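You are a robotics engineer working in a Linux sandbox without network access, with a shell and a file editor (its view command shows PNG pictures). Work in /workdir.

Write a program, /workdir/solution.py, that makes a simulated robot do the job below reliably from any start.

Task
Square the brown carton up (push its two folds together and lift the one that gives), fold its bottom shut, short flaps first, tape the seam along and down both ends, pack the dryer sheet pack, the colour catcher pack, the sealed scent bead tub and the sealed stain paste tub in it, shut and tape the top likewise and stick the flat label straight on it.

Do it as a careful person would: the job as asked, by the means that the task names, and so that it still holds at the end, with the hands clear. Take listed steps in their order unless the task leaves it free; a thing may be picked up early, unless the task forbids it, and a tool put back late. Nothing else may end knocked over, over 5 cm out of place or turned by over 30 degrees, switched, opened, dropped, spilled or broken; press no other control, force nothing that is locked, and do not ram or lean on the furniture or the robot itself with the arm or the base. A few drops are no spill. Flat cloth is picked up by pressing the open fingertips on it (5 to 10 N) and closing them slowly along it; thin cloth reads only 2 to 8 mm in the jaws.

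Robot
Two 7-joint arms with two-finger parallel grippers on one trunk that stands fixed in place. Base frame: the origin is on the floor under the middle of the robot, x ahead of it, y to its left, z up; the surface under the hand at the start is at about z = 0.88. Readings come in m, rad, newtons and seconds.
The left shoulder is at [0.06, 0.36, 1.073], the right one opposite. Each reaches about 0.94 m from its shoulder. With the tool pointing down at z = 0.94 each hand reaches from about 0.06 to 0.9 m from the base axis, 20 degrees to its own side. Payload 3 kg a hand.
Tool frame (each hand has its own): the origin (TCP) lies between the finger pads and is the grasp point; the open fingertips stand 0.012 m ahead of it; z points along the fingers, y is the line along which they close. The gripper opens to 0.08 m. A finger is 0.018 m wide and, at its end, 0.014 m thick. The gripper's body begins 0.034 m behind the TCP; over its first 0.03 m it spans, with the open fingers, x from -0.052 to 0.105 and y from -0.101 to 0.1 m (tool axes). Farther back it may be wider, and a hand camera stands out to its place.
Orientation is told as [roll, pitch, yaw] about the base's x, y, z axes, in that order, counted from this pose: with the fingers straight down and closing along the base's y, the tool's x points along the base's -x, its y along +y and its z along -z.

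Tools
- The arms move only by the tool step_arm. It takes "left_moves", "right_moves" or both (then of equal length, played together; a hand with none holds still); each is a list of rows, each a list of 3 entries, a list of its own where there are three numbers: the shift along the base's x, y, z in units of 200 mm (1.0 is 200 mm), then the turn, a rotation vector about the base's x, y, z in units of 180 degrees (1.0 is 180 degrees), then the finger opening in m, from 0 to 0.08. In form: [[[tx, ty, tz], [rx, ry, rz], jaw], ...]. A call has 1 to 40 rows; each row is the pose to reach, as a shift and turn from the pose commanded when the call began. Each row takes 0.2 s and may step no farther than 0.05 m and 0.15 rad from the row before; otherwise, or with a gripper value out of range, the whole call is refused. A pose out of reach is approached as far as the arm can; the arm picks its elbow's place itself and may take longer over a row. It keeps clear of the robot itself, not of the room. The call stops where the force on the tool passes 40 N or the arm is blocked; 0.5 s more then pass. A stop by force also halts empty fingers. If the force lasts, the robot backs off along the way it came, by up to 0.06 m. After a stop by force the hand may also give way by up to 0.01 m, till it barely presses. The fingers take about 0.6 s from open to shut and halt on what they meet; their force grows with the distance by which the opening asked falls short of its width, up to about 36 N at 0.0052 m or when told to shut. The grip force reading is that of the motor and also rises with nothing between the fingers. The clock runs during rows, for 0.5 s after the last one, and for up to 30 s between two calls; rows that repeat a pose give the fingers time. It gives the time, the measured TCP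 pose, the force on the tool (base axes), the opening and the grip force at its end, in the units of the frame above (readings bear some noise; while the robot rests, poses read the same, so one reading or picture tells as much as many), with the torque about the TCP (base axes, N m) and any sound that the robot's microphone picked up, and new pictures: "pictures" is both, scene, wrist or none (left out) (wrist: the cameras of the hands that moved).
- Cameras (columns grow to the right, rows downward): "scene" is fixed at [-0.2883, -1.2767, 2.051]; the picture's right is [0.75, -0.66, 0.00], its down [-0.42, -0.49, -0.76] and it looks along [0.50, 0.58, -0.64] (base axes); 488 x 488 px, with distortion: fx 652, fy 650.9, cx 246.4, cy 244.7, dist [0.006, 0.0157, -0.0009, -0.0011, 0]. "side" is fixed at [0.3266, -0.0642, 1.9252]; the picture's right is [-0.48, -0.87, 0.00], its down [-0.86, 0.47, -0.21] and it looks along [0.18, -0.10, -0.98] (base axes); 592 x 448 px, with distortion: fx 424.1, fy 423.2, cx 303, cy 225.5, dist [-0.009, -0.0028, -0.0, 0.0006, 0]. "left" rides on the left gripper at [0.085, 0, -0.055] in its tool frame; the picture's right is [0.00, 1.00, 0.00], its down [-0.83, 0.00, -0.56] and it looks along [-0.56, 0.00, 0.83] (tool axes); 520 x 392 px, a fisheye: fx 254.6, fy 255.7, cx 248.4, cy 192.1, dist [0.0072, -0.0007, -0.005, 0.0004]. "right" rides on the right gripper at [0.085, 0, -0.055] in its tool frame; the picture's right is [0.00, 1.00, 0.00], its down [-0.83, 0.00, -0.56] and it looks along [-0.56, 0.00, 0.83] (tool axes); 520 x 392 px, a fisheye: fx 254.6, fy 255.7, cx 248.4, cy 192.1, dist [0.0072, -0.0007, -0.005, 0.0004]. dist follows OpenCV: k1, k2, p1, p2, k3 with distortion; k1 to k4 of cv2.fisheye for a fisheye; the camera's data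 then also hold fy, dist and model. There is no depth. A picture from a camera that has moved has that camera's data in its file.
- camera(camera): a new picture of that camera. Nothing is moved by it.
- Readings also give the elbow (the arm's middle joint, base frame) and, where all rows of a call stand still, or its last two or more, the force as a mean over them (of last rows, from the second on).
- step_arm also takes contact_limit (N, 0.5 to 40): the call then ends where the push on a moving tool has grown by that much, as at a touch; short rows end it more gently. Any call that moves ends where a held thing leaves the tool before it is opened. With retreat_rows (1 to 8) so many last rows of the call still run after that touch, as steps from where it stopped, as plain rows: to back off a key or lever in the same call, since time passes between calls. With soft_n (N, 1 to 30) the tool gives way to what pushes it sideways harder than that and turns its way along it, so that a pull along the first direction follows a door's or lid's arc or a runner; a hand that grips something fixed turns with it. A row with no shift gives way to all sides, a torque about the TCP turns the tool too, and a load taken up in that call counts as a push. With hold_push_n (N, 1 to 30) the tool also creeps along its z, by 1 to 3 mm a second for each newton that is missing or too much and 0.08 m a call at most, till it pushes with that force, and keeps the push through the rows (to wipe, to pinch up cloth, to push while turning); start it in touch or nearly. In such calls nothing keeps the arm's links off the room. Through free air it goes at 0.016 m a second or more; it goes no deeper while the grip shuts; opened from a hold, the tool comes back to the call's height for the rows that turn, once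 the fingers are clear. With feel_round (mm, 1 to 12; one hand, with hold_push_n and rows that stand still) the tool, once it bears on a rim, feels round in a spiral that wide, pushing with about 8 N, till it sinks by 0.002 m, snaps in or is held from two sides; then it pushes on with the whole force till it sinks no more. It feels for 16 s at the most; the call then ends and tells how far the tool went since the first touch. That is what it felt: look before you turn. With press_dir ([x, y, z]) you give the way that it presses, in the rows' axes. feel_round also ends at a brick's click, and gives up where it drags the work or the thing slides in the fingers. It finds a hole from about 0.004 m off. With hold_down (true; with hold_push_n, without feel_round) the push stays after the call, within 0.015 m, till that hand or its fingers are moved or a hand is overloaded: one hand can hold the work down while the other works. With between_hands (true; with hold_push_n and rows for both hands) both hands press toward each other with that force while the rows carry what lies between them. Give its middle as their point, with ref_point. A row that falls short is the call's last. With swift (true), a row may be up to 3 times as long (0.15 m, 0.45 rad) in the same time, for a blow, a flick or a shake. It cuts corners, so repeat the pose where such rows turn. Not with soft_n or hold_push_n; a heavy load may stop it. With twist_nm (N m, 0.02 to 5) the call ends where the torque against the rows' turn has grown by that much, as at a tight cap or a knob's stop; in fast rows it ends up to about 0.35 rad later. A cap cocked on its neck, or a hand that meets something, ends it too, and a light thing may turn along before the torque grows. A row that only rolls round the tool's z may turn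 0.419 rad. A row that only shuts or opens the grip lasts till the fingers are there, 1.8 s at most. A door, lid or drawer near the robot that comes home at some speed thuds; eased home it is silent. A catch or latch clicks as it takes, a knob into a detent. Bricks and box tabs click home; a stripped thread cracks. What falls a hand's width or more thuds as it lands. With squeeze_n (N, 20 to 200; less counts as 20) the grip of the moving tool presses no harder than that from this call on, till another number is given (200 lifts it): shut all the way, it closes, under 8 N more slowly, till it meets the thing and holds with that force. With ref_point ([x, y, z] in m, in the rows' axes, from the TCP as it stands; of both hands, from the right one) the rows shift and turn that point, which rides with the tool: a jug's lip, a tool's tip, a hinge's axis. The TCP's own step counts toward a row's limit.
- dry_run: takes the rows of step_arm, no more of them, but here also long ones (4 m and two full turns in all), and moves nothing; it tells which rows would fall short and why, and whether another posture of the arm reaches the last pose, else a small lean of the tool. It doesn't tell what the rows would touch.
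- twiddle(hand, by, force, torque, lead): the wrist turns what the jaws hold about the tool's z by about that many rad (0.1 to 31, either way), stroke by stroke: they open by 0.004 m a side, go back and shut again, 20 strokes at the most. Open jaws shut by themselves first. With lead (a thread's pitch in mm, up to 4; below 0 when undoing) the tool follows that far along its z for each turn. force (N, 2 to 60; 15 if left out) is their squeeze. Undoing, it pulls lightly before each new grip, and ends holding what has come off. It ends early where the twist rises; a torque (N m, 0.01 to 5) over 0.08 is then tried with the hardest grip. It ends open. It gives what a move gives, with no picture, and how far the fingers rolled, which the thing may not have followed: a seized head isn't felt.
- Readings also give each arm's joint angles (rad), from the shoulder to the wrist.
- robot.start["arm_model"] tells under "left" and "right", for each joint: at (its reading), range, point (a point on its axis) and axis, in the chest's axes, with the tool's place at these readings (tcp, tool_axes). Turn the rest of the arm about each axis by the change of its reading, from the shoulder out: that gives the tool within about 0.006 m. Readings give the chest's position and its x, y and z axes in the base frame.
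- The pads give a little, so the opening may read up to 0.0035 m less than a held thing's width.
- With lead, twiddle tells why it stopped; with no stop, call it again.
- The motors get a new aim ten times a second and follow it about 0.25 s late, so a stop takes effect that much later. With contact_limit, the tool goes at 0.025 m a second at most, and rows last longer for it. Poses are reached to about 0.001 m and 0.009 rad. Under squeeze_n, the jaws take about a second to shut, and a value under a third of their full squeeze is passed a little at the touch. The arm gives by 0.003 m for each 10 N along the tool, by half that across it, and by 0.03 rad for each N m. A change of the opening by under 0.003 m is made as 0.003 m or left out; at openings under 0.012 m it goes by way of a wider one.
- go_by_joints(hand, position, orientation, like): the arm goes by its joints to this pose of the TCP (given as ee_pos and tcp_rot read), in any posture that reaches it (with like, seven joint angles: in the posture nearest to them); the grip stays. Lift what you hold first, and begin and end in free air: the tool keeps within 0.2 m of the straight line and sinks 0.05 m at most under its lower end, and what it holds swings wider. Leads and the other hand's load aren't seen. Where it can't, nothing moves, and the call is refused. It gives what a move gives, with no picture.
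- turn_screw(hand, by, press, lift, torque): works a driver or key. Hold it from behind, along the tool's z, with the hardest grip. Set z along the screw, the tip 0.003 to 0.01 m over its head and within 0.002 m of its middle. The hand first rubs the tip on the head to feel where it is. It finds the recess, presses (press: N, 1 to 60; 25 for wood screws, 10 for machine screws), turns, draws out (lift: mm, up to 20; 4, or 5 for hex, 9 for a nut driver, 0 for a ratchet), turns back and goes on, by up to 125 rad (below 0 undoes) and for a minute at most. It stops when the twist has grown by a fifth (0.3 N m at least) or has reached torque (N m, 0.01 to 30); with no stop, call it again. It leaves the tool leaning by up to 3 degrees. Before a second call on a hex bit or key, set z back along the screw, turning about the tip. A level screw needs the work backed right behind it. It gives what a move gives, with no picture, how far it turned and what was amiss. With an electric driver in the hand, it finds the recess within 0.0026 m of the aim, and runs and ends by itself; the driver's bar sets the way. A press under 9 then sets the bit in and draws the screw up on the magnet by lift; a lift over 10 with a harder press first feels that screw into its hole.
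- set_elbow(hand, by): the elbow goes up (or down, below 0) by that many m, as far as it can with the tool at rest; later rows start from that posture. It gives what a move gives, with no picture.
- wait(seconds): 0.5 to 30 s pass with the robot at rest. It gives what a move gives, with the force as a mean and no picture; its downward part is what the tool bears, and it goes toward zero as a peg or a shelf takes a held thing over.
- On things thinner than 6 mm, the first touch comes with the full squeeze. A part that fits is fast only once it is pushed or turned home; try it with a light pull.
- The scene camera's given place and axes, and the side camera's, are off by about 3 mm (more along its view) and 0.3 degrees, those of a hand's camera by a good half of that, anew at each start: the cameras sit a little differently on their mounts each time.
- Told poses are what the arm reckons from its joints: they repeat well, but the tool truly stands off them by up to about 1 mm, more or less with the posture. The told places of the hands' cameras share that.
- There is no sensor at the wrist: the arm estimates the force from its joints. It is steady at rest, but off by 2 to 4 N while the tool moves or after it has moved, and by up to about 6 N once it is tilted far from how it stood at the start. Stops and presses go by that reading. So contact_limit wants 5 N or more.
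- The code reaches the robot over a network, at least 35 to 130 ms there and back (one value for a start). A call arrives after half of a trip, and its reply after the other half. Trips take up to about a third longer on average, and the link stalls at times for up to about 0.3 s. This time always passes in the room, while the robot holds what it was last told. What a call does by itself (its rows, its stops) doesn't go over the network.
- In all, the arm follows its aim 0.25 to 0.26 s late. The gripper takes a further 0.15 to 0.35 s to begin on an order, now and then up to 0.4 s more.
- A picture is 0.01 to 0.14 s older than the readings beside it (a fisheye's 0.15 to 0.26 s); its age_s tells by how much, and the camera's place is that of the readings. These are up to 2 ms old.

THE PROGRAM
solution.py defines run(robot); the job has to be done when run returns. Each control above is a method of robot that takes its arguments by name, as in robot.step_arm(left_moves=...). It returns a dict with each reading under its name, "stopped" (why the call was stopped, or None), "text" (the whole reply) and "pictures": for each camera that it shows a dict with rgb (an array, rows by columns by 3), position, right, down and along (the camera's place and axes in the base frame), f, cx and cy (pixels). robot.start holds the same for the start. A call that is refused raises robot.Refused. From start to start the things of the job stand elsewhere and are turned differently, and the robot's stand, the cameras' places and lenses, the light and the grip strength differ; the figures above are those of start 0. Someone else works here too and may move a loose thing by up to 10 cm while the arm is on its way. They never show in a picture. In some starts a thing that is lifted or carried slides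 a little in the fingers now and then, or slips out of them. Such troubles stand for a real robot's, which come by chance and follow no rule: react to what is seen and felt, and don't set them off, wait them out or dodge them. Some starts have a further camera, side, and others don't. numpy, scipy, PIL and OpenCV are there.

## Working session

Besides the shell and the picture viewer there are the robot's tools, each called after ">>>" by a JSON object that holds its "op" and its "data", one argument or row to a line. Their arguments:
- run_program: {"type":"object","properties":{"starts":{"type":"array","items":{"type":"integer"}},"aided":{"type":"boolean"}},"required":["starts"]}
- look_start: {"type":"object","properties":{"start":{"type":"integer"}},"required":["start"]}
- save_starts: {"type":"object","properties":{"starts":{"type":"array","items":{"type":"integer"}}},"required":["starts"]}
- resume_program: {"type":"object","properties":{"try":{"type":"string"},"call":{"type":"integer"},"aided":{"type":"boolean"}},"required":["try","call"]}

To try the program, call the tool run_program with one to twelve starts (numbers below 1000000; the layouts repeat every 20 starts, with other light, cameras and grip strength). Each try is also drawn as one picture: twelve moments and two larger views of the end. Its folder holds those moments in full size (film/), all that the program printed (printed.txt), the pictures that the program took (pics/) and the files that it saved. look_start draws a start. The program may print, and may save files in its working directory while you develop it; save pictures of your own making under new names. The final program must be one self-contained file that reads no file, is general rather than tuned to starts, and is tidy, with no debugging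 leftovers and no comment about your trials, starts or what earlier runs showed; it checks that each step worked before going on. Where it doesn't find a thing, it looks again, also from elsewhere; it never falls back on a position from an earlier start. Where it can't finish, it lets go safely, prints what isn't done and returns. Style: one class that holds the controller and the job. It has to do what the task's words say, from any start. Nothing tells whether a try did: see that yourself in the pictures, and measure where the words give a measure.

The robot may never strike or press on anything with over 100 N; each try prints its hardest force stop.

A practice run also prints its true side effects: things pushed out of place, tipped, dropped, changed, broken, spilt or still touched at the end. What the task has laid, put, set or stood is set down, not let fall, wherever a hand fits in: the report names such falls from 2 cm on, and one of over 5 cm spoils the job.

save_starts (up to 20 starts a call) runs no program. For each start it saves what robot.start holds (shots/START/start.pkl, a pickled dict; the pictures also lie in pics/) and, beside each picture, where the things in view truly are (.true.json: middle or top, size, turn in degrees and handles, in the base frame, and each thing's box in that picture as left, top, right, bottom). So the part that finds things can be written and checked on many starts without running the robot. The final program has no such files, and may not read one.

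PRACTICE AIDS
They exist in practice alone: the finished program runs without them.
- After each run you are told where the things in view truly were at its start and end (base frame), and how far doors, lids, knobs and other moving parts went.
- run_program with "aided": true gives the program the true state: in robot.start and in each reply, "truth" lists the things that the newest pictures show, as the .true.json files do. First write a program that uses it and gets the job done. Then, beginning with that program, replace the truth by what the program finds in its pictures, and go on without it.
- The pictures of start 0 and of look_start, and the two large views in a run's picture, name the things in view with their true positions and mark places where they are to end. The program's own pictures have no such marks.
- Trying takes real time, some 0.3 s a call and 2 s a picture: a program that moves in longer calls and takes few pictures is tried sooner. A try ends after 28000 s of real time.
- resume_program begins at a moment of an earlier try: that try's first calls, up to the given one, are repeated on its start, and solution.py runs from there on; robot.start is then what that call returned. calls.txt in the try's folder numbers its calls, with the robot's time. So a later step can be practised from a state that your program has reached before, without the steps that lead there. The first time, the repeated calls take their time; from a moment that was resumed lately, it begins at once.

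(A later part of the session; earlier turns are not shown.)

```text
truly, at the start (base frame, m): brown carton middle [0.535, -0.235, 0.882], turned -90.0 degrees; dryer sheet pack middle [0.52, 0.075, 0.917], turned -90.0 degrees; brown carton inside top [0.495, -0.235, 0.976], turned -90.0 degrees; colour catcher pack middle [0.52, -0.035, 0.915], turned -90.0 degrees; sealed scent bead tub middle [0.44, 0.075, 0.916], turned -90.0 degrees; sealed stain paste tub middle [0.44, -0.035, 0.912], turned -90.0 degrees; flat label middle [0.64, 0.02, 0.967], turned -90.0 degrees; brown carton back wall middle [0.535, -0.42, 0.892], turned to 178.0 degrees (shut 90.0, open 0.0); brown carton right wall middle [0.535, -0.433, 0.885], turned to 2.0 degrees (shut 90.0, open 0.0); brown carton back top flap middle [0.628, -0.42, 0.892], turned to 0.0 degrees (shut 90.0, open 0.0); brown carton right top flap middle [0.624, -0.433, 0.885], turned to -0.0 degrees (shut 90.0, open 0.0); brown carton back bottom flap middle [0.442, -0.42, 0.892], turned to 0.0 degrees (shut 90.0, open 0.0); brown carton right bottom flap middle [0.446, -0.433, 0.885], turned to -0.0 degrees (shut 90.0, open 0.0); label feeder middle [0.666, 0.02, 0.929], turned -90.0 degrees; red tape gun middle [0.549, -0.65, 0.921], turned 0.0 degrees; supplies work board middle [0.565, 0.02, 0.886], turned -90.0 degrees
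truly, at the end (base frame, m): dryer sheet pack middle [0.52, 0.075, 0.917], turned -90.0 degrees; brown carton inside top [0.495, -0.235, 0.976], turned -90.0 degrees; colour catcher pack middle [0.52, -0.035, 0.915], turned -90.0 degrees; sealed scent bead tub middle [0.44, 0.075, 0.916], turned -90.0 degrees; sealed stain paste tub middle [0.44, -0.035, 0.912], turned -90.0 degrees; flat label middle [0.64, 0.02, 0.967], turned -90.0 degrees; supplies work board middle [0.565, 0.02, 0.886], turned -90.0 degrees; label feeder middle [0.666, 0.02, 0.929], turned -90.0 degrees; red tape gun middle [0.549, -0.651, 0.921], turned 0.0 degrees; tape gun work board middle [0.555, -0.65, 0.886], turned -90.0 degrees; brown carton back bottom flap middle [0.442, -0.42, 0.892], turned to 0.0 degrees (shut 90.0, open 0.0); brown carton right bottom flap middle [0.446, -0.433, 0.885], turned to -0.0 degrees (shut 90.0, open 0.0); brown carton back wall middle [0.535, -0.42, 0.892], turned to 178.0 degrees (shut 90.0, open 0.0); brown carton right wall middle [0.535, -0.433, 0.885], turned to 2.0 degrees (shut 90.0, open 0.0); brown carton left wall middle [0.535, -0.222, 0.889], turned to 2.0 degrees (shut 90.0, open 0.0); brown carton left bottom flap middle [0.446, -0.222, 0.889], turned to 0.0 degrees (shut 90.0, open 0.0)
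truly, parts that move: brown carton back wall turns from 90 (shut) to 0 (open) degrees: 178 at the start, 178 to 178 on the way, 178 at the end; brown carton right wall turns from 90 (shut) to 0 (open) degrees: 2 at the start, 2 to 2 on the way, 2 at the end; brown carton back top flap turns from 90 (shut) to 0 (open) degrees: 0 at the start, 0 to 0 on the way, 0 at the end; brown carton right top flap turns from 90 (shut) to 0 (open) degrees: -0 at the start, -0 to -0 on the way, -0 at the end; brown carton back bottom flap turns from 90 (shut) to 0 (open) degrees: 0 at the start, 0 to 0 on the way, 0 at the end; brown carton right bottom flap turns from 90 (shut) to 0 (open) degrees: -0 at the start, -0 to -0 on the way, -0 at the end; brown carton left bottom flap turns from 90 (shut) to 0 (open) degrees: 0 at the start, 0 to 0 on the way, 0 at the end; brown carton left wall turns from 90 (shut) to 0 (open) degrees: 2 at the start, 2 to 2 on the way, 2 at the end
[3] flat None None None a=2.0  F [2. 4. 2.] [ 1. -0. -4.] err [0 0 0] [0 0 1] gun [288.  69.   0.] 0.08
    gun [0.549, -0.65, 0.921] 0.0 0
    gun [0.549, -0.65, 0.921] 0.0 0
   in hand gun [(array([-44.,  17.,  11.]), 0.0, 0), (array([ 17.,  17., 289.]), -90.0, 0)] 0.022 35.4
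   in hand gun [(array([-44.,  17.,  10.]), -39.0, 51), (array([-173., -218.,  209.]), -90.0, 0)] 0.022 35.0
    paste [0.44, -0.035, 0.912] -90.0 0
    paste [0.44, -0.035, 0.912] -90.0 0
    paste [0.44, -0.035, 0.912] -90.0 0
    paste [0.44, -0.035, 0.912] -90.0 0
   in hand paste [(array([-0.,  0., 15.]), -90.0, 0)] 0.0519 21.5
   in hand paste [(array([ 0.,  0., 14.]), -90.0, 0)] 0.0519 21.1
    bead [0.44, 0.075, 0.916] -90.0 0
    bead [0.44, 0.075, 0.916] -90.0 0
    bead [0.44, 0.075, 0.916] -90.0 0
    bead [0.44, 0.075, 0.916] -90.0 0
   in hand bead [(array([-0., -0., 19.]), -90.0, 0)] 0.0478 21.1
   in hand bead [(array([-0., -0., 18.]), -90.0, 0)] 0.0478 20.8
    catcher [0.52, -0.035, 0.915] -90.0 0
    catcher [0.52, -0.035, 0.915] -90.0 0
    catcher [0.52, -0.035, 0.915] -90.0 0
    catcher [0.52, -0.035, 0.915] -90.0 0
   in hand catcher [(array([ 1.,  0., 22.]), -90.0, 0)] 0.0308 20.1
   in hand catcher [(array([ 0.,  0., 22.]), -90.0, 0)] 0.0308 19.8
    dryer [0.52, 0.075, 0.917] -90.0 0
    dryer [0.52, 0.075, 0.917] -90.0 0
    dryer [0.52, 0.075, 0.917] -90.0 0
    dryer [0.52, 0.075, 0.917] -90.0 0
   in hand dryer [(array([ 0.,  0., 20.]), -90.0, 0)] 0.0349 19.9
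   in hand dryer [(array([-0.,  0., 20.]), -90.0, 0)] 0.0349 20.2

start 3: the program ran to its end; ended at 110 s after 89 calls; force stops 0; side effects: none; picture: runs/064_start3/film.png
truly, at the start (base frame, m): brown carton middle [0.581, -0.13, 0.882], turned -94.0 degrees; dryer sheet pack middle [0.584, 0.227, 0.917], turned -90.0 degrees; brown carton inside top [0.541, -0.128, 0.976], turned -94.0 degrees; colour catcher pack middle [0.583, 0.117, 0.915], turned -90.0 degrees; sealed scent bead tub middle [0.504, 0.227, 0.916], turned -90.0 degrees; sealed stain paste tub middle [0.503, 0.117, 0.912], turned -90.0 degrees; flat label middle [0.703, 0.171, 0.967], turned -90.0 degrees; supplies work board middle [0.628, 0.171, 0.886], turned -90.0 degrees; label feeder middle [0.729, 0.171, 0.929], turned -90.0 degrees; brown carton back bottom flap middle [0.477, -0.309, 0.892], turned to 0.0 degrees (shut 90.0, open 0.0); brown carton left bottom flap middle [0.493, -0.112, 0.889], turned to 0.0 degrees (shut 90.0, open 0.0); brown carton front bottom flap middle [0.488, -0.125, 0.882], turned to 0.0 degrees (shut 90.0, open 0.0); brown carton back wall middle [0.569, -0.315, 0.892], turned to 178.0 degrees (shut 90.0, open 0.0); brown carton left wall middle [0.582, -0.118, 0.889], turned to 2.0 degrees (shut 90.0, open 0.0); weighing tray middle [0.73, 0.52, 0.886], turned -90.0 degrees; brown carton back top flap middle [0.662, -0.321, 0.892], turned to 0.0 degrees (shut 90.0, open 0.0)
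truly, at the end (base frame, m): dryer sheet pack middle [0.584, 0.227, 0.917], turned -90.0 degrees; brown carton inside top [0.541, -0.128, 0.976], turned -94.0 degrees; colour catcher pack middle [0.583, 0.117, 0.915], turned -90.0 degrees; sealed scent bead tub middle [0.504, 0.227, 0.916], turned -90.0 degrees; sealed stain paste tub middle [0.503, 0.117, 0.912], turned -90.0 degrees; flat label middle [0.703, 0.171, 0.967], turned -90.0 degrees; supplies work board middle [0.628, 0.171, 0.886], turned -90.0 degrees; label feeder middle [0.729, 0.171, 0.929], turned -90.0 degrees; red tape gun middle [0.601, -0.539, 0.921], turned 10.0 degrees; brown carton back wall middle [0.569, -0.315, 0.892], turned to 178.0 degrees (shut 90.0, open 0.0); brown carton back bottom flap middle [0.477, -0.309, 0.892], turned to 0.0 degrees (shut 90.0, open 0.0); tape gun work board middle [0.607, -0.538, 0.886], turned -80.0 degrees; brown carton back top flap middle [0.662, -0.321, 0.892], turned to 0.0 degrees (shut 90.0, open 0.0); weighing tray middle [0.73, 0.52, 0.886], turned -90.0 degrees; brown carton left wall middle [0.582, -0.118, 0.889], turned to 2.0 degrees (shut 90.0, open 0.0); brown carton left bottom flap middle [0.493, -0.112, 0.889], turned to 0.0 degrees (shut 90.0, open 0.0)
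truly, parts that move: brown carton back bottom flap turns from 90 (shut) to 0 (open) degrees: 0 at the start, 0 to 0 on the way, 0 at the end; brown carton left bottom flap turns from 90 (shut) to 0 (open) degrees: 0 at the start, 0 to 0 on the way, 0 at the end; brown carton front bottom flap turns from 90 (shut) to 0 (open) degrees: 0 at the start, 0 to 0 on the way, 0 at the end; brown carton back wall turns from 90 (shut) to 0 (open) degrees: 178 at the start, 178 to 178 on the way, 178 at the end; brown carton left wall turns from 90 (shut) to 0 (open) degrees: 2 at the start, 2 to 2 on the way, 2 at the end; brown carton back top flap turns from 90 (shut) to 0 (open) degrees: 0 at the start, 0 to 0 on the way, 0 at the end; brown carton right wall turns from 90 (shut) to 0 (open) degrees: 2 at the start, 2 to 2 on the way, 2 at the end; brown carton right bottom flap turns from 90 (shut) to 0 (open) degrees: -0 at the start, -0 to -0 on the way, -0 at the end
[3] flat None None None a=2.0  F [ 0. -1.  3.] [ 0.  2. -2.] err [ 0  0 -1] [0 0 0] gun [297.  58.  39.] 0.0799
    gun [0.601, -0.538, 0.921] 10.0 0
    gun [0.601, -0.538, 0.921] 10.0 0
   in hand gun [(array([-44.,  18.,  11.]), 10.0, 0), (array([ 18.,  17., 289.]), -80.0, 0)] 0.0221 31.2
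   in hand gun [(array([-44.,  17.,  11.]), -38.0, 51), (array([-164., -219.,  213.]), -80.0, 0)] 0.0221 30.3
    paste [0.503, 0.117, 0.912] -90.0 0
    paste [0.503, 0.117, 0.912] -90.0 0
    paste [0.503, 0.117, 0.912] -90.0 0
    paste [0.503, 0.117, 0.912] -90.0 0
   in hand paste [(array([ 1.,  0., 13.]), -90.0, 0)] 0.0521 18.0
   in hand paste [(array([ 0.,  0., 14.]), -90.0, 0)] 0.0521 18.0
    bead [0.504, 0.227, 0.916] -90.0 0
    bead [0.504, 0.227, 0.916] -90.0 0
    bead [0.504, 0.227, 0.916] -90.0 0
    bead [0.504, 0.227, 0.916] -90.0 0
   in hand bead [(array([ 0., -0., 18.]), -90.0, 0)] 0.0479 18.2
   in hand bead [(array([ 0.,  0., 18.]), -90.0, 0)] 0.0479 18.0
    catcher [0.583, 0.117, 0.915] -90.0 0
    catcher [0.583, 0.117, 0.915] -90.0 0
    catcher [0.583, 0.117, 0.915] -90.0 0
    catcher [0.583, 0.117, 0.915] -90.0 0
   in hand catcher [(array([-0., -0., 22.]), -90.0, 0)] 0.031 17.8
   in hand catcher [(array([ 0.,  0., 22.]), -90.0, 0)] 0.031 17.2
    dryer [0.584, 0.227, 0.917] -90.0 0
    dryer [0.584, 0.227, 0.917] -90.0 0
    dryer [0.584, 0.227, 0.917] -90.0 0
    dryer [0.584, 0.227, 0.917] -90.0 0
   in hand dryer [(array([-0., -0., 19.]), -90.0, 0)] 0.035 17.5
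   in hand dryer [(array([ 0.,  0., 20.]), -90.0, 0)] 0.035 17.4

start 4: the program ran to its end; ended at 110 s after 89 calls; force stops 0; side effects: none; picture: runs/064_start4/film.png
truly, at the start (base frame, m): brown carton middle [0.437, -0.205, 0.882], turned -78.0 degrees; dryer sheet pack middle [0.47, 0.125, 0.917], turned -90.0 degrees; brown carton inside top [0.398, -0.213, 0.976], turned -78.0 degrees; colour catcher pack middle [0.47, 0.015, 0.915], turned -90.0 degrees; sealed scent bead tub middle [0.39, 0.125, 0.916], turned -90.0 degrees; sealed stain paste tub middle [0.39, 0.015, 0.912], turned -90.0 degrees; flat label middle [0.59, 0.07, 0.967], turned -90.0 degrees; brown carton back top flap middle [0.566, -0.367, 0.892], turned to 0.0 degrees (shut 90.0, open 0.0); brown carton right top flap middle [0.565, -0.38, 0.885], turned to -0.0 degrees (shut 90.0, open 0.0); label feeder middle [0.616, 0.07, 0.929], turned -90.0 degrees; brown carton back wall middle [0.475, -0.386, 0.892], turned to 178.0 degrees (shut 90.0, open 0.0); carton leaflet middle [0.756, -0.266, 1.013], turned -90.0 degrees; brown carton right wall middle [0.478, -0.399, 0.885], turned to 2.0 degrees (shut 90.0, open 0.0); brown carton left top flap middle [0.521, -0.175, 0.889], turned to 0.0 degrees (shut 90.0, open 0.0); brown carton front top flap middle [0.528, -0.186, 0.882], turned to 0.0 degrees (shut 90.0, open 0.0); brown carton back bottom flap middle [0.385, -0.405, 0.892], turned to 0.0 degrees (shut 90.0, open 0.0)
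truly, at the end (base frame, m): brown carton middle [0.437, -0.205, 0.882], turned -78.0 degrees; dryer sheet pack middle [0.47, 0.124, 0.917], turned -90.0 degrees; brown carton inside top [0.398, -0.213, 0.976], turned -78.0 degrees; colour catcher pack middle [0.47, 0.015, 0.915], turned -90.0 degrees; sealed scent bead tub middle [0.39, 0.125, 0.916], turned -90.0 degrees; sealed stain paste tub middle [0.39, 0.015, 0.912], turned -90.0 degrees; flat label middle [0.59, 0.07, 0.967], turned -90.0 degrees; supplies work board middle [0.515, 0.07, 0.886], turned -90.0 degrees; label feeder middle [0.616, 0.07, 0.929], turned -90.0 degrees; red tape gun middle [0.513, -0.602, 0.921], turned 8.0 degrees; tape gun work board middle [0.519, -0.601, 0.886], turned -82.0 degrees; brown carton back bottom flap middle [0.385, -0.405, 0.892], turned to 0.0 degrees (shut 90.0, open 0.0); brown carton right bottom flap middle [0.391, -0.417, 0.885], turned to -0.0 degrees (shut 90.0, open 0.0); brown carton back wall middle [0.475, -0.386, 0.892], turned to 178.0 degrees (shut 90.0, open 0.0); brown carton right wall middle [0.478, -0.399, 0.885], turned to 2.0 degrees (shut 90.0, open 0.0); brown carton left top flap middle [0.521, -0.175, 0.889], turned to 0.0 degrees (shut 90.0, open 0.0)
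truly, parts that move: brown carton back top flap turns from 90 (shut) to 0 (open) degrees: 0 at the start, 0 to 0 on the way, 0 at the end; brown carton right top flap turns from 90 (shut) to 0 (open) degrees: -0 at the start, -0 to -0 on the way, -0 at the end; brown carton back wall turns from 90 (shut) to 0 (open) degrees: 178 at the start, 178 to 178 on the way, 178 at the end; brown carton right wall turns from 90 (shut) to 0 (open) degrees: 2 at the start, 2 to 2 on the way, 2 at the end; brown carton left top flap turns from 90 (shut) to 0 (open) degrees: 0 at the start, 0 to 0 on the way, 0 at the end; brown carton front top flap turns from 90 (shut) to 0 (open) degrees: 0 at the start, 0 to 0 on the way, 0 at the end; brown carton back bottom flap turns from 90 (shut) to 0 (open) degrees: 0 at the start, 0 to 0 on the way, 0 at the end; brown carton right bottom flap turns from 90 (shut) to 0 (open) degrees: -0 at the start, -0 to -0 on the way, -0 at the end
[3] flat None None None a=2.0  F [0. 2. 0.] [-1.  2.  2.] err [0 0 0] [0 0 0] gun [288.  83.   2.] 0.08
    gun [0.512, -0.601, 0.921] 8.0 0
    gun [0.512, -0.601, 0.921] 8.0 0
   in hand gun [(array([-46.,  16.,  11.]), 8.0, 0), (array([ 16.,  16., 290.]), -82.0, 0)] 0.022 35.3
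   in hand gun [(array([-46.,  17.,  11.]), -39.0, 51), (array([-167., -218.,  212.]), -82.0, 0)] 0.022 35.2
    paste [0.39, 0.015, 0.912] -90.0 0
    paste [0.39, 0.015, 0.912] -90.0 0
    paste [0.39, 0.015, 0.912] -90.0 0
    paste [0.39, 0.015, 0.912] -90.0 0
   in hand paste [(array([ 1.,  0., 15.]), -90.0, 0)] 0.0519 21.0
   in hand paste [(array([ 0., -0., 14.]), -90.0, 0)] 0.0519 21.1
    bead [0.39, 0.125, 0.916] -90.0 0
    bead [0.39, 0.125, 0.916] -90.0 0
    bead [0.39, 0.125, 0.916] -90.0 0
    bead [0.39, 0.125, 0.916] -90.0 0
   in hand bead [(array([ 0., -0., 18.]), -90.0, 0)] 0.0479 21.2
   in hand bead [(array([ 0.,  0., 17.]), -90.0, 0)] 0.0479 20.4
    catcher [0.47, 0.015, 0.915] -90.0 0
    catcher [0.47, 0.015, 0.915] -90.0 0
    catcher [0.47, 0.015, 0.915] -90.0 0
    catcher [0.47, 0.015, 0.915] -90.0 0
   in hand catcher [(array([ 1.,  1., 21.]), -90.0, 0)] 0.0309 20.1
   in hand catcher [(array([ 0.,  0., 22.]), -90.0, 0)] 0.0309 20.1
    dryer [0.47, 0.125, 0.917] -90.0 0
    dryer [0.47, 0.125, 0.917] -90.0 0
    dryer [0.47, 0.125, 0.917] -90.0 0
    dryer [0.47, 0.125, 0.917] -90.0 0
   [82] stopped in row 3 (left hand): the held thing left the tool; the commanded pose is now the measured one
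   in hand dryer [(array([ -2.,  -0., 120.]), -90.0, 0)] 0.0293 0.0
   in hand dryer [(array([ -1.,   0., 120.]), -90.0, 0)] 0.0 27.0

start 5: the program ran to its end; ended at 108 s after 89 calls; force stops 0; side effects: none; picture: runs/064_start5/film.png
truly, at the start (base frame, m): brown carton middle [0.582, -0.219, 0.882], turned -97.0 degrees; dryer sheet pack middle [0.57, 0.125, 0.917], turned -90.0 degrees; brown carton inside top [0.543, -0.214, 0.976], turned -97.0 degrees; colour catcher pack middle [0.57, 0.015, 0.915], turned -90.0 degrees; sealed scent bead tub middle [0.49, 0.125, 0.916], turned -90.0 degrees; sealed stain paste tub middle [0.49, 0.015, 0.912], turned -90.0 degrees; flat label middle [0.69, 0.07, 0.967], turned -90.0 degrees; label feeder middle [0.716, 0.07, 0.929], turned -90.0 degrees; supplies work board middle [0.615, 0.07, 0.886], turned -90.0 degrees; brown carton back bottom flap middle [0.468, -0.391, 0.892], turned to 0.0 degrees (shut 90.0, open 0.0); brown carton back wall middle [0.56, -0.402, 0.892], turned to 178.0 degrees (shut 90.0, open 0.0); brown carton left bottom flap middle [0.496, -0.196, 0.889], turned to 0.0 degrees (shut 90.0, open 0.0); brown carton left wall middle [0.584, -0.206, 0.889], turned to 2.0 degrees (shut 90.0, open 0.0); brown carton front bottom flap middle [0.49, -0.208, 0.882], turned to 0.0 degrees (shut 90.0, open 0.0); brown carton back top flap middle [0.652, -0.413, 0.892], turned to 0.0 degrees (shut 90.0, open 0.0); brown carton left top flap middle [0.672, -0.217, 0.889], turned to 0.0 degrees (shut 90.0, open 0.0)
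truly, at the end (base frame, m): brown carton middle [0.582, -0.219, 0.882], turned -97.0 degrees; dryer sheet pack middle [0.57, 0.125, 0.917], turned -90.0 degrees; brown carton inside top [0.543, -0.214, 0.976], turned -97.0 degrees; colour catcher pack middle [0.629, 0.044, 0.915], turned -90.0 degrees; sealed scent bead tub middle [0.49, 0.125, 0.916], turned -90.0 degrees; sealed stain paste tub middle [0.481, 0.01, 0.912], turned -90.0 degrees; flat label middle [0.69, 0.07, 0.967], turned -90.0 degrees; supplies work board middle [0.615, 0.07, 0.886], turned -90.0 degrees; label feeder middle [0.716, 0.07, 0.929], turned -90.0 degrees; red tape gun middle [0.605, -0.612, 0.921], turned -6.0 degrees; tape gun work board middle [0.611, -0.612, 0.886], turned -96.0 degrees; brown carton back wall middle [0.56, -0.402, 0.892], turned to 178.0 degrees (shut 90.0, open 0.0); brown carton back bottom flap middle [0.468, -0.391, 0.892], turned to 0.0 degrees (shut 90.0, open 0.0); brown carton back top flap middle [0.652, -0.413, 0.892], turned to 0.0 degrees (shut 90.0, open 0.0); brown carton left bottom flap middle [0.496, -0.196, 0.889], turned to 0.0 degrees (shut 90.0, open 0.0); brown carton left wall middle [0.584, -0.206, 0.889], turned to 2.0 degrees (shut 90.0, open 0.0)
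truly, parts that move: brown carton back bottom flap turns from 90 (shut) to 0 (open) degrees: 0 at the start, 0 to 0 on the way, 0 at the end; brown carton back wall turns from 90 (shut) to 0 (open) degrees: 178 at the start, 178 to 178 on the way, 178 at the end; brown carton left bottom flap turns from 90 (shut) to 0 (open) degrees: 0 at the start, 0 to 0 on the way, 0 at the end; brown carton left wall turns from 90 (shut) to 0 (open) degrees: 2 at the start, 2 to 2 on the way, 2 at the end; brown carton front bottom flap turns from 90 (shut) to 0 (open) degrees: 0 at the start, 0 to 0 on the way, 0 at the end; brown carton back top flap turns from 90 (shut) to 0 (open) degrees: 0 at the start, 0 to 0 on the way, 0 at the end; brown carton left top flap turns from 90 (shut) to 0 (open) degrees: 0 at the start, 0 to 0 on the way, 0 at the end; brown carton right wall turns from 90 (shut) to 0 (open) degrees: 2 at the start, 2 to 2 on the way, 2 at the end
[3] flat [0.582, -0.219, 0.882] -97.0 0 a=2.0  F [2. 0. 1.] [-0. -1.  2.] err [0 0 0] [0 0 0] gun [290.  76.  12.] 0.08
    gun [0.605, -0.611, 0.921] -6.0 0
    gun [0.605, -0.611, 0.921] -6.0 0
   in hand gun [(array([-44.,  17.,  11.]), -6.0, 0), (array([ 18.,  17., 289.]), -96.0, 0)] 0.0218 29.9
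   in hand gun [(array([-44.,  17.,  11.]), -38.0, 51), (array([-177., -220.,  207.]), -96.0, 0)] 0.0218 30.4
    paste [0.49, 0.015, 0.912] -90.0 0
    paste [0.49, 0.015, 0.912] -90.0 0
    paste [0.49, 0.015, 0.912] -90.0 0
    paste [0.49, 0.015, 0.912] -90.0 0
   [31] stopped in row 3 (left hand): the held thing left the tool; the commanded pose is now the measured one
   in hand paste [(array([  0., -10., 115.]), -90.0, 0)] 0.0402 0.1
   in hand paste [(array([  0., -11., 114.]), -90.0, 0)] 0.0 16.7
    bead [0.49, 0.125, 0.916] -90.0 0
    bead [0.49, 0.125, 0.916] -90.0 0
    bead [0.49, 0.125, 0.916] -90.0 0
    bead [0.49, 0.125, 0.916] -90.0 0
   in hand bead [(array([-1.,  0., 18.]), -90.0, 0)] 0.048 17.6
   in hand bead [(array([-0., -0., 18.]), -90.0, 0)] 0.048 16.6
    catcher [0.57, 0.015, 0.915] -90.0 0
    catcher [0.57, 0.015, 0.915] -90.0 0
    catcher [0.57, 0.015, 0.915] -90.0 0
    catcher [0.57, 0.015, 0.915] -90.0 0
   [65] stopped in row 3 (left hand): the held thing left the tool; the commanded pose is now the measured one
   in hand catcher [(array([ -0.,  -0., 123.]), -90.0, 0)] 0.0254 0.0
   in hand catcher [(array([ -0.,   0., 122.]), -90.0, 0)] 0.0 3.1
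    dryer [0.57, 0.125, 0.917] -90.0 0
    dryer [0.57, 0.125, 0.917] -90.0 0
    dryer [0.57, 0.125, 0.917] -90.0 0
    dryer [0.57, 0.125, 0.917] -90.0 0
   in hand dryer [(array([-0.,  1., 20.]), -90.0, 0)] 0.0351 17.0
   in hand dryer [(array([ 0.,  0., 20.]), -90.0, 0)] 0.0351 17.6

start 6: the program ran to its end; ended at 114 s after 89 calls; force stops 4, the hardest at 50 N; side effects: none; picture: runs/064_start6/film.png
truly, at the start (base frame, m): brown carton middle [0.521, -0.093, 0.882], turned -81.0 degrees; dryer sheet pack middle [0.52, 0.225, 0.917], turned -90.0 degrees; brown carton inside top [0.482, -0.099, 0.976], turned -81.0 degrees; colour catcher pack middle [0.52, 0.115, 0.915], turned -90.0 degrees; sealed scent bead tub middle [0.44, 0.225, 0.916], turned -90.0 degrees; sealed stain paste tub middle [0.44, 0.115, 0.912], turned -90.0 degrees; flat label middle [0.64, 0.17, 0.967], turned -90.0 degrees; label feeder middle [0.666, 0.17, 0.929], turned -90.0 degrees; brown carton back top flap middle [0.642, -0.261, 0.892], turned to 0.0 degrees (shut 90.0, open 0.0); brown carton back wall middle [0.55, -0.275, 0.892], turned to 178.0 degrees (shut 90.0, open 0.0); brown carton right top flap middle [0.64, -0.274, 0.885], turned to -0.0 degrees (shut 90.0, open 0.0); carton leaflet middle [0.806, -0.166, 1.013], turned -90.0 degrees; brown carton right wall middle [0.552, -0.288, 0.885], turned to 2.0 degrees (shut 90.0, open 0.0); supplies work board middle [0.565, 0.17, 0.886], turned -90.0 degrees; brown carton back bottom flap middle [0.459, -0.29, 0.892], turned to 0.0 degrees (shut 90.0, open 0.0); brown carton right bottom flap middle [0.465, -0.302, 0.885], turned to -0.0 degrees (shut 90.0, open 0.0)
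truly, at the end (base frame, m): brown carton middle [0.521, -0.093, 0.882], turned -81.0 degrees; dryer sheet pack middle [0.579, 0.192, 0.917], turned -81.0 degrees; brown carton inside top [0.482, -0.099, 0.976], turned -81.0 degrees; colour catcher pack middle [0.519, 0.115, 0.915], turned -90.0 degrees; sealed scent bead tub middle [0.44, 0.225, 0.916], turned -90.0 degrees; sealed stain paste tub middle [0.439, 0.115, 0.912], turned -90.0 degrees; flat label middle [0.64, 0.17, 0.967], turned -90.0 degrees; label feeder middle [0.666, 0.17, 0.929], turned -90.0 degrees; supplies work board middle [0.565, 0.17, 0.886], turned -90.0 degrees; red tape gun middle [0.537, -0.481, 0.921], turned 1.0 degrees; tape gun work board middle [0.544, -0.481, 0.886], turned -89.0 degrees; brown carton left top flap middle [0.607, -0.066, 0.889], turned to 0.0 degrees (shut 90.0, open 0.0); brown carton back bottom flap middle [0.459, -0.29, 0.892], turned to 0.0 degrees (shut 90.0, open 0.0); brown carton front top flap middle [0.613, -0.078, 0.882], turned to 0.0 degrees (shut 90.0, open 0.0); brown carton left wall middle [0.519, -0.08, 0.889], turned to 2.0 degrees (shut 90.0, open 0.0); brown carton back wall middle [0.55, -0.275, 0.892], turned to 178.0 degrees (shut 90.0, open 0.0)
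truly, parts that move: brown carton back top flap turns from 90 (shut) to 0 (open) degrees: 0 at the start, 0 to 0 on the way, 0 at the end; brown carton back wall turns from 90 (shut) to 0 (open) degrees: 178 at the start, 178 to 178 on the way, 178 at the end; brown carton right top flap turns from 90 (shut) to 0 (open) degrees: -0 at the start, -0 to -0 on the way, -0 at the end; brown carton right wall turns from 90 (shut) to 0 (open) degrees: 2 at the start, 2 to 2 on the way, 2 at the end; brown carton back bottom flap turns from 90 (shut) to 0 (open) degrees: 0 at the start, 0 to 0 on the way, 0 at the end; brown carton right bottom flap turns from 90 (shut) to 0 (open) degrees: -0 at the start, -0 to -0 on the way, -0 at the end; brown carton left wall turns from 90 (shut) to 0 (open) degrees: 2 at the start, 2 to 2 on the way, 2 at the end; brown carton left bottom flap turns from 90 (shut) to 0 (open) degrees: 0 at the start, 0 to 0 on the way, 0 at the end
[3] flat None None None a=2.0  F [ 4.  0. -0.] [-0.  3.  1.] err [1 0 0] [-1 -1  0] gun [283.  58. -18.] 0.08
    gun [0.537, -0.481, 0.921] 1.0 0
    gun [0.537, -0.481, 0.921] 1.0 0
   in hand gun [(array([-46.,  17.,  11.]), 1.0, 0), (array([ 17.,  17., 289.]), -89.0, 0)] 0.022 29.5
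   in hand gun [(array([-46.,  17.,  11.]), -38.0, 51), (array([-173., -218.,  210.]), -89.0, 0)] 0.022 29.3
    paste [0.44, 0.115, 0.912] -90.0 0
    paste [0.44, 0.115, 0.912] -90.0 0
    paste [0.44, 0.115, 0.912] -90.0 0
    paste [0.44, 0.115, 0.912] -90.0 0
   in hand paste [(array([ 1., -0., 13.]), -90.0, 0)] 0.0521 17.1
   in hand paste [(array([ 1.,  1., 14.]), -90.0, 0)] 0.0521 17.1
    bead [0.44, 0.225, 0.916] -90.0 0
    bead [0.44, 0.225, 0.916] -90.0 0
    bead [0.44, 0.225, 0.916] -90.0 0
    bead [0.44, 0.225, 0.916] -90.0 0
   in hand bead [(array([ 1., -0., 17.]), -90.0, 0)] 0.048 17.3
   in hand bead [(array([ 0.,  0., 17.]), -90.0, 0)] 0.048 17.3
    catcher [0.52, 0.115, 0.915] -90.0 0
    catcher [0.52, 0.115, 0.915] -90.0 0
    catcher [0.52, 0.115, 0.915] -90.0 0
    catcher [0.52, 0.115, 0.915] -90.0 0
   in hand catcher [(array([ 0., -0., 21.]), -90.0, 1)] 0.031 16.7
   in hand catcher [(array([ 1., -0., 22.]), -90.0, 0)] 0.031 17.0
    dryer [0.52, 0.225, 0.917] -90.0 0
    dryer [0.52, 0.225, 0.917] -90.0 0
    dryer [0.579, 0.192, 0.917] -81.0 0
   [78] stopped in row 2 (left hand): the force on the tool passed its limit at 44 N (the readings are from after the stop); the commanded pose is now the measured one
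    dryer [0.579, 0.192, 0.917] -81.0 0
   [80] stopped in row 4 (left hand): the force on the tool passed its limit at 48 N (the readings are from after the stop); the commanded pose is now the measured one
   in hand dryer [(array([  0.,  -2., 120.]), -81.0, 0)] 0.0 22.0
   in hand dryer [(array([ -1.,  -3., 119.]), -81.0, 0)] 0.0 22.2
   [86] stopped in row 2 (left hand): the force on the tool passed its limit at 44 N (the readings are from after the stop); the commanded pose is now the measured one
   [87] stopped in row 5 (left hand): the force on the tool passed its limit at 50 N (the readings are from after the stop); the commanded pose is now the measured one

start 7: the program ran to its end; ended at 111 s after 89 calls; force stops 0; side effects: none; picture: runs/064_start7/film.png
truly, at the start (base frame, m): brown carton middle [0.463, -0.067, 0.882], turned -89.0 degrees; dryer sheet pack middle [0.47, 0.225, 0.917], turned -90.0 degrees; brown carton inside top [0.423, -0.067, 0.976], turned -89.0 degrees; colour catcher pack middle [0.47, 0.115, 0.915], turned -90.0 degrees; sealed scent bead tub middle [0.39, 0.225, 0.916], turned -90.0 degrees; sealed stain paste tub middle [0.39, 0.115, 0.912], turned -90.0 degrees; flat label middle [0.59, 0.17, 0.967], turned -90.0 degrees; brown carton left top flap middle [0.551, -0.053, 0.889], turned to 0.0 degrees (shut 90.0, open 0.0); brown carton back top flap middle [0.557, -0.251, 0.892], turned to 0.0 degrees (shut 90.0, open 0.0); brown carton front top flap middle [0.555, -0.066, 0.882], turned to 0.0 degrees (shut 90.0, open 0.0); supplies work board middle [0.515, 0.17, 0.886], turned -90.0 degrees; brown carton left wall middle [0.462, -0.054, 0.889], turned to 2.0 degrees (shut 90.0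, open 0.0); carton leaflet middle [0.756, -0.166, 1.013], turned -90.0 degrees; label feeder middle [0.616, 0.17, 0.929], turned -90.0 degrees; brown carton back wall middle [0.464, -0.251, 0.892], turned to 178.0 degrees (shut 90.0, open 0.0); brown carton right top flap middle [0.553, -0.263, 0.885], turned to -0.0 degrees (shut 90.0, open 0.0)
truly, at the end (base frame, m): dryer sheet pack middle [0.47, 0.225, 0.917], turned -90.0 degrees; brown carton inside top [0.423, -0.067, 0.976], turned -89.0 degrees; colour catcher pack middle [0.47, 0.115, 0.915], turned -90.0 degrees; sealed scent bead tub middle [0.39, 0.225, 0.916], turned -90.0 degrees; sealed stain paste tub middle [0.39, 0.115, 0.912], turned -90.0 degrees; flat label middle [0.59, 0.17, 0.967], turned -90.0 degrees; supplies work board middle [0.515, 0.17, 0.886], turned -90.0 degrees; label feeder middle [0.616, 0.17, 0.929], turned -90.0 degrees; red tape gun middle [0.491, -0.548, 0.921], turned 5.0 degrees; tape gun work board middle [0.497, -0.546, 0.886], turned -85.0 degrees; brown carton left wall middle [0.462, -0.054, 0.889], turned to 2.0 degrees (shut 90.0, open 0.0); brown carton left top flap middle [0.551, -0.053, 0.889], turned to 0.0 degrees (shut 90.0, open 0.0); brown carton left bottom flap middle [0.374, -0.055, 0.889], turned to 0.0 degrees (shut 90.0, open 0.0); brown carton back wall middle [0.464, -0.251, 0.892], turned to 178.0 degrees (shut 90.0, open 0.0); brown carton right wall middle [0.464, -0.264, 0.885], turned to 2.0 degrees (shut 90.0, open 0.0); brown carton right bottom flap middle [0.376, -0.265, 0.885], turned to -0.0 degrees (shut 90.0, open 0.0)
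truly, parts that move: brown carton left top flap turns from 90 (shut) to 0 (open) degrees: 0 at the start, 0 to 0 on the way, 0 at the end; brown carton back top flap turns from 90 (shut) to 0 (open) degrees: 0 at the start, 0 to 0 on the way, 0 at the end; brown carton front top flap turns from 90 (shut) to 0 (open) degrees: 0 at the start, 0 to 0 on the way, 0 at the end; brown carton left wall turns from 90 (shut) to 0 (open) degrees: 2 at the start, 2 to 2 on the way, 2 at the end; brown carton back wall turns from 90 (shut) to 0 (open) degrees: 178 at the start, 178 to 178 on the way, 178 at the end; brown carton right top flap turns from 90 (shut) to 0 (open) degrees: -0 at the start, -0 to -0 on the way, -0 at the end; brown carton left bottom flap turns from 90 (shut) to 0 (open) degrees: 0 at the start, 0 to 0 on the way, 0 at the end; brown carton right wall turns from 90 (shut) to 0 (open) degrees: 2 at the start, 2 to 2 on the way, 2 at the end
[3] flat None None None a=2.0  F [ 1. -1.  0.] [ 0. -1. -1.] err [ 0  0 -1] [0 0 0] gun [299.  61.  47.] 0.0801
    gun [0.491, -0.547, 0.921] 5.0 0
    gun [0.491, -0.547, 0.921] 5.0 0
   in hand gun [(array([-44.,  18.,  12.]), 5.0, 0), (array([ 18.,  18., 290.]), -85.0, 0)] 0.0221 32.1
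   in hand gun [(array([-44.,  17.,  11.]), -38.0, 51), (array([-168., -218.,  212.]), -85.0, 0)] 0.0221 31.8
    paste [0.39, 0.115, 0.912] -90.0 0
    paste [0.39, 0.115, 0.912] -90.0 0
    paste [0.39, 0.115, 0.912] -90.0 0
    paste [0.39, 0.115, 0.912] -90.0 0
   in hand paste [(array([ 0.,  0., 14.]), -90.0, 0)] 0.052 17.9
   in hand paste [(array([ 0.,  0., 14.]), -90.0, 0)] 0.052 17.9
    bead [0.39, 0.225, 0.916] -90.0 0
    bead [0.39, 0.225, 0.916] -90.0 0
    bead [0.39, 0.225, 0.916] -90.0 0
    bead [0.39, 0.225, 0.916] -90.0 0
   in hand bead [(array([-0.,  0., 17.]), -90.0, 0)] 0.0478 18.1
   in hand bead [(array([-0.,  0., 18.]), -90.0, 0)] 0.0478 17.4
    catcher [0.47, 0.115, 0.915] -90.0 0
    catcher [0.47, 0.115, 0.915] -90.0 0
    catcher [0.47, 0.115, 0.915] -90.0 0
    catcher [0.47, 0.115, 0.915] -90.0 0
   in hand catcher [(array([ 0., -0., 22.]), -90.0, 0)] 0.0309 18.3
   in hand catcher [(array([ 0.,  0., 23.]), -90.0, 0)] 0.0309 17.4
    dryer [0.47, 0.225, 0.917] -90.0 0
    dryer [0.47, 0.225, 0.917] -90.0 0
    dryer [0.47, 0.225, 0.917] -90.0 0
    dryer [0.47, 0.225, 0.917] -90.0 0
   in hand dryer [(array([-0.,  0., 21.]), -90.0, 0)] 0.0351 17.1
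   in hand dryer [(array([ 0.,  1., 20.]), -90.0, 0)] 0.0351 17.4

start 8: the program ran to its end; ended at 108 s after 89 calls; force stops 0; side effects: none; picture: runs/064_start8/film.png
truly, at the start (base frame, m): brown carton middle [0.654, -0.091, 0.882], turned -88.0 degrees; dryer sheet pack middle [0.62, 0.225, 0.917], turned -90.0 degrees; brown carton inside top [0.614, -0.092, 0.976], turned -88.0 degrees; colour catcher pack middle [0.62, 0.115, 0.915], turned -90.0 degrees; sealed scent bead tub middle [0.54, 0.225, 0.916], turned -90.0 degrees; sealed stain paste tub middle [0.54, 0.115, 0.912], turned -90.0 degrees; flat label middle [0.74, 0.17, 0.967], turned -90.0 degrees; brown carton left bottom flap middle [0.565, -0.082, 0.889], turned to 0.0 degrees (shut 90.0, open 0.0); brown carton front bottom flap middle [0.561, -0.094, 0.882], turned to 0.0 degrees (shut 90.0, open 0.0); brown carton left wall middle [0.653, -0.078, 0.889], turned to 2.0 degrees (shut 90.0, open 0.0); brown carton back bottom flap middle [0.568, -0.279, 0.892], turned to 0.0 degrees (shut 90.0, open 0.0); brown carton back wall middle [0.661, -0.276, 0.892], turned to 178.0 degrees (shut 90.0, open 0.0); brown carton right bottom flap middle [0.572, -0.292, 0.885], turned to -0.0 degrees (shut 90.0, open 0.0); brown carton right wall middle [0.661, -0.289, 0.885], turned to 2.0 degrees (shut 90.0, open 0.0); label feeder middle [0.766, 0.17, 0.929], turned -90.0 degrees; supplies work board middle [0.665, 0.17, 0.886], turned -90.0 degrees
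truly, at the end (base frame, m): dryer sheet pack middle [0.621, 0.225, 0.917], turned -90.0 degrees; brown carton inside top [0.614, -0.092, 0.976], turned -88.0 degrees; colour catcher pack middle [0.62, 0.115, 0.915], turned -90.0 degrees; sealed scent bead tub middle [0.54, 0.226, 0.916], turned -90.0 degrees; sealed stain paste tub middle [0.54, 0.115, 0.912], turned -90.0 degrees; flat label middle [0.74, 0.17, 0.967], turned -90.0 degrees; supplies work board middle [0.665, 0.17, 0.886], turned -90.0 degrees; label feeder middle [0.766, 0.17, 0.929], turned -90.0 degrees; red tape gun middle [0.634, -0.513, 0.921], turned 0.0 degrees; tape gun work board middle [0.641, -0.512, 0.886], turned -90.0 degrees; brown carton back bottom flap middle [0.568, -0.279, 0.892], turned to 0.0 degrees (shut 90.0, open 0.0); brown carton right bottom flap middle [0.572, -0.292, 0.885], turned to -0.0 degrees (shut 90.0, open 0.0); brown carton back wall middle [0.661, -0.276, 0.892], turned to 178.0 degrees (shut 90.0, open 0.0); brown carton right wall middle [0.661, -0.289, 0.885], turned to 2.0 degrees (shut 90.0, open 0.0); brown carton left wall middle [0.653, -0.078, 0.889], turned to 2.0 degrees (shut 90.0, open 0.0); brown carton left bottom flap middle [0.565, -0.082, 0.889], turned to 0.0 degrees (shut 90.0, open 0.0)
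truly, parts that move: brown carton left bottom flap turns from 90 (shut) to 0 (open) degrees: 0 at the start, 0 to 0 on the way, 0 at the end; brown carton front bottom flap turns from 90 (shut) to 0 (open) degrees: 0 at the start, 0 to 0 on the way, 0 at the end; brown carton left wall turns from 90 (shut) to 0 (open) degrees: 2 at the start, 2 to 2 on the way, 2 at the end; brown carton back bottom flap turns from 90 (shut) to 0 (open) degrees: 0 at the start, 0 to 0 on the way, 0 at the end; brown carton back wall turns from 90 (shut) to 0 (open) degrees: 178 at the start, 178 to 178 on the way, 178 at the end; brown carton right bottom flap turns from 90 (shut) to 0 (open) degrees: -0 at the start, -0 to -0 on the way, -0 at the end; brown carton right wall turns from 90 (shut) to 0 (open) degrees: 2 at the start, 2 to 2 on the way, 2 at the end; brown carton left top flap turns from 90 (shut) to 0 (open) degrees: 0 at the start, 0 to 0 on the way, 0 at the end
[3] flat None None None a=2.0  F [ 0.  2. -1.] [ 0. -0. -0.] err [0 0 0] [0 1 0] gun [291.  56.  13.] 0.08
    gun [0.635, -0.512, 0.921] 0.0 0
    gun [0.635, -0.512, 0.921] 0.0 0
   in hand gun [(array([-43.,  17.,  11.]), 0.0, 0), (array([ 18.,  18., 288.]), -90.0, 0)] 0.0221 36.2
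   in hand gun [(array([-44.,  17.,  11.]), -39.0, 51), (array([-173., -219.,  209.]), -90.0, 0)] 0.0221 35.9
    paste [0.54, 0.115, 0.912] -90.0 0
    paste [0.54, 0.115, 0.912] -90.0 0
    paste [0.54, 0.115, 0.912] -90.0 0
    paste [0.54, 0.115, 0.912] -90.0 0
   in hand paste [(array([-0., -1., 14.]), -90.0, 0)] 0.0519 17.8
   in hand paste [(array([ 0., -1., 14.]), -90.0, 0)] 0.0519 18.0
    bead [0.54, 0.225, 0.916] -90.0 0
    bead [0.54, 0.225, 0.916] -90.0 0
    bead [0.54, 0.225, 0.916] -90.0 0
    bead [0.54, 0.225, 0.916] -90.0 0
   in hand bead [(array([ 0., -0., 18.]), -90.0, 0)] 0.0479 18.0
   in hand bead [(array([ 1., -0., 18.]), -90.0, 0)] 0.0479 17.6
    catcher [0.62, 0.115, 0.915] -90.0 0
    catcher [0.62, 0.115, 0.915] -90.0 0
    catcher [0.62, 0.115, 0.915] -90.0 0
    catcher [0.62, 0.115, 0.915] -90.0 0
   in hand catcher [(array([ 1.,  0., 23.]), -90.0, 0)] 0.031 16.9
   in hand catcher [(array([ 1.,  0., 22.]), -90.0, 0)] 0.031 17.0
    dryer [0.62, 0.225, 0.917] -90.0 0
    dryer [0.62, 0.225, 0.917] -90.0 0
    dryer [0.62, 0.225, 0.917] -90.0 0
    dryer [0.62, 0.225, 0.917] -90.0 0
   in hand dryer [(array([ 1.,  0., 20.]), -90.0, 0)] 0.0351 16.7
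   in hand dryer [(array([ 0., -0., 20.]), -90.0, 0)] 0.0351 17.5

start 10: the program ran to its end; ended at 110 s after 89 calls; force stops 0; side effects: none; picture: runs/064_start10/film.png
truly, at the start (base frame, m): brown carton middle [0.525, -0.226, 0.882], turned -97.0 degrees; dryer sheet pack middle [0.52, 0.125, 0.917], turned -90.0 degrees; brown carton inside top [0.486, -0.221, 0.976], turned -97.0 degrees; colour catcher pack middle [0.52, 0.015, 0.915], turned -90.0 degrees; sealed scent bead tub middle [0.44, 0.125, 0.916], turned -90.0 degrees; sealed stain paste tub middle [0.44, 0.015, 0.912], turned -90.0 degrees; flat label middle [0.64, 0.07, 0.967], turned -90.0 degrees; label feeder middle [0.666, 0.07, 0.929], turned -90.0 degrees; supplies work board middle [0.565, 0.07, 0.886], turned -90.0 degrees; brown carton back wall middle [0.503, -0.409, 0.892], turned to 178.0 degrees (shut 90.0, open 0.0); brown carton back top flap middle [0.595, -0.42, 0.892], turned to 0.0 degrees (shut 90.0, open 0.0); brown carton back bottom flap middle [0.411, -0.398, 0.892], turned to 0.0 degrees (shut 90.0, open 0.0); brown carton left wall middle [0.527, -0.213, 0.889], turned to 2.0 degrees (shut 90.0, open 0.0); brown carton left top flap middle [0.615, -0.224, 0.889], turned to 0.0 degrees (shut 90.0, open 0.0); brown carton left bottom flap middle [0.439, -0.203, 0.889], turned to 0.0 degrees (shut 90.0, open 0.0); brown carton front top flap middle [0.617, -0.237, 0.882], turned to 0.0 degrees (shut 90.0, open 0.0)
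truly, at the end (base frame, m): brown carton middle [0.525, -0.226, 0.882], turned -97.0 degrees; dryer sheet pack middle [0.52, 0.125, 0.917], turned -90.0 degrees; brown carton inside top [0.486, -0.221, 0.976], turned -97.0 degrees; colour catcher pack middle [0.52, 0.015, 0.915], turned -90.0 degrees; sealed scent bead tub middle [0.44, 0.125, 0.916], turned -90.0 degrees; sealed stain paste tub middle [0.44, 0.015, 0.912], turned -90.0 degrees; flat label middle [0.64, 0.07, 0.967], turned -90.0 degrees; supplies work board middle [0.565, 0.07, 0.886], turned -90.0 degrees; label feeder middle [0.666, 0.07, 0.929], turned -90.0 degrees; red tape gun middle [0.551, -0.627, 0.921], turned 0.0 degrees; brown carton back wall middle [0.503, -0.409, 0.892], turned to 178.0 degrees (shut 90.0, open 0.0); tape gun work board middle [0.557, -0.626, 0.886], turned -90.0 degrees; brown carton back bottom flap middle [0.411, -0.398, 0.892], turned to 0.0 degrees (shut 90.0, open 0.0); brown carton back top flap middle [0.595, -0.42, 0.892], turned to 0.0 degrees (shut 90.0, open 0.0); brown carton left bottom flap middle [0.439, -0.203, 0.889], turned to 0.0 degrees (shut 90.0, open 0.0); brown carton left wall middle [0.527, -0.213, 0.889], turned to 2.0 degrees (shut 90.0, open 0.0)
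truly, parts that move: brown carton back wall turns from 90 (shut) to 0 (open) degrees: 178 at the start, 178 to 178 on the way, 178 at the end; brown carton back top flap turns from 90 (shut) to 0 (open) degrees: 0 at the start, 0 to 0 on the way, 0 at the end; brown carton back bottom flap turns from 90 (shut) to 0 (open) degrees: 0 at the start, 0 to 0 on the way, 0 at the end; brown carton left wall turns from 90 (shut) to 0 (open) degrees: 2 at the start, 2 to 2 on the way, 2 at the end; brown carton left top flap turns from 90 (shut) to 0 (open) degrees: 0 at the start, 0 to 0 on the way, 0 at the end; brown carton left bottom flap turns from 90 (shut) to 0 (open) degrees: 0 at the start, 0 to 0 on the way, 0 at the end; brown carton front top flap turns from 90 (shut) to 0 (open) degrees: 0 at the start, 0 to 0 on the way, 0 at the end; brown carton right wall turns from 90 (shut) to 0 (open) degrees: 2 at the start, 2 to 2 on the way, 2 at the end
[3] flat [0.525, -0.226, 0.882] -97.0 0 a=2.0  F [1. 0. 1.] [ 0. -2. -1.] err [0 0 0] [-1  0  0] gun [294.  72.  26.] 0.0799
    gun [0.551, -0.626, 0.921] 0.0 0
    gun [0.551, -0.626, 0.921] 0.0 0
   in hand gun [(array([-42.,  18.,  13.]), 0.0, 4), (array([ 19.,  19., 289.]), -90.0, 0)] 0.0219 28.8
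   in hand gun [(array([-44.,  17.,  13.]), -35.0, 53), (array([-172., -219.,  209.]), -90.0, 0)] 0.0219 28.7
    paste [0.44, 0.015, 0.912] -90.0 0
    paste [0.44, 0.015, 0.912] -90.0 0
    paste [0.44, 0.015, 0.912] -90.0 0
    paste [0.44, 0.015, 0.912] -90.0 0
   in hand paste [(array([ 0., -0., 14.]), -90.0, 0)] 0.0521 17.3
   in hand paste [(array([ 0.,  0., 14.]), -90.0, 0)] 0.0518 17.4
    bead [0.44, 0.125, 0.916] -90.0 0
    bead [0.44, 0.125, 0.916] -90.0 0
    bead [0.44, 0.125, 0.916] -90.0 0
    bead [0.44, 0.125, 0.916] -90.0 0
   in hand bead [(array([-0.,  0., 17.]), -90.0, 0)] 0.0478 17.6
   in hand bead [(array([ 0., -0., 18.]), -90.0, 0)] 0.0478 17.4
    catcher [0.52, 0.015, 0.915] -90.0 0
    catcher [0.52, 0.015, 0.915] -90.0 0
    catcher [0.52, 0.015, 0.915] -90.0 0
    catcher [0.52, 0.015, 0.915] -90.0 0
   in hand catcher [(array([ 0., -0., 21.]), -90.0, 0)] 0.0308 17.2
   in hand catcher [(array([ 0.,  0., 22.]), -90.0, 0)] 0.0308 16.9
    dryer [0.52, 0.125, 0.917] -90.0 0
    dryer [0.52, 0.125, 0.917] -90.0 0
    dryer [0.52, 0.125, 0.917] -90.0 0
    dryer [0.52, 0.125, 0.917] -90.0 0
   in hand dryer [(array([-0., -1., 19.]), -90.0, 0)] 0.0348 18.8
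   in hand dryer [(array([ 0., -0., 19.]), -90.0, 0)] 0.0348 18.7

start 12: the program ran to its end; ended at 108 s after 89 calls; force stops 0; side effects: none; picture: runs/064_start12/film.png
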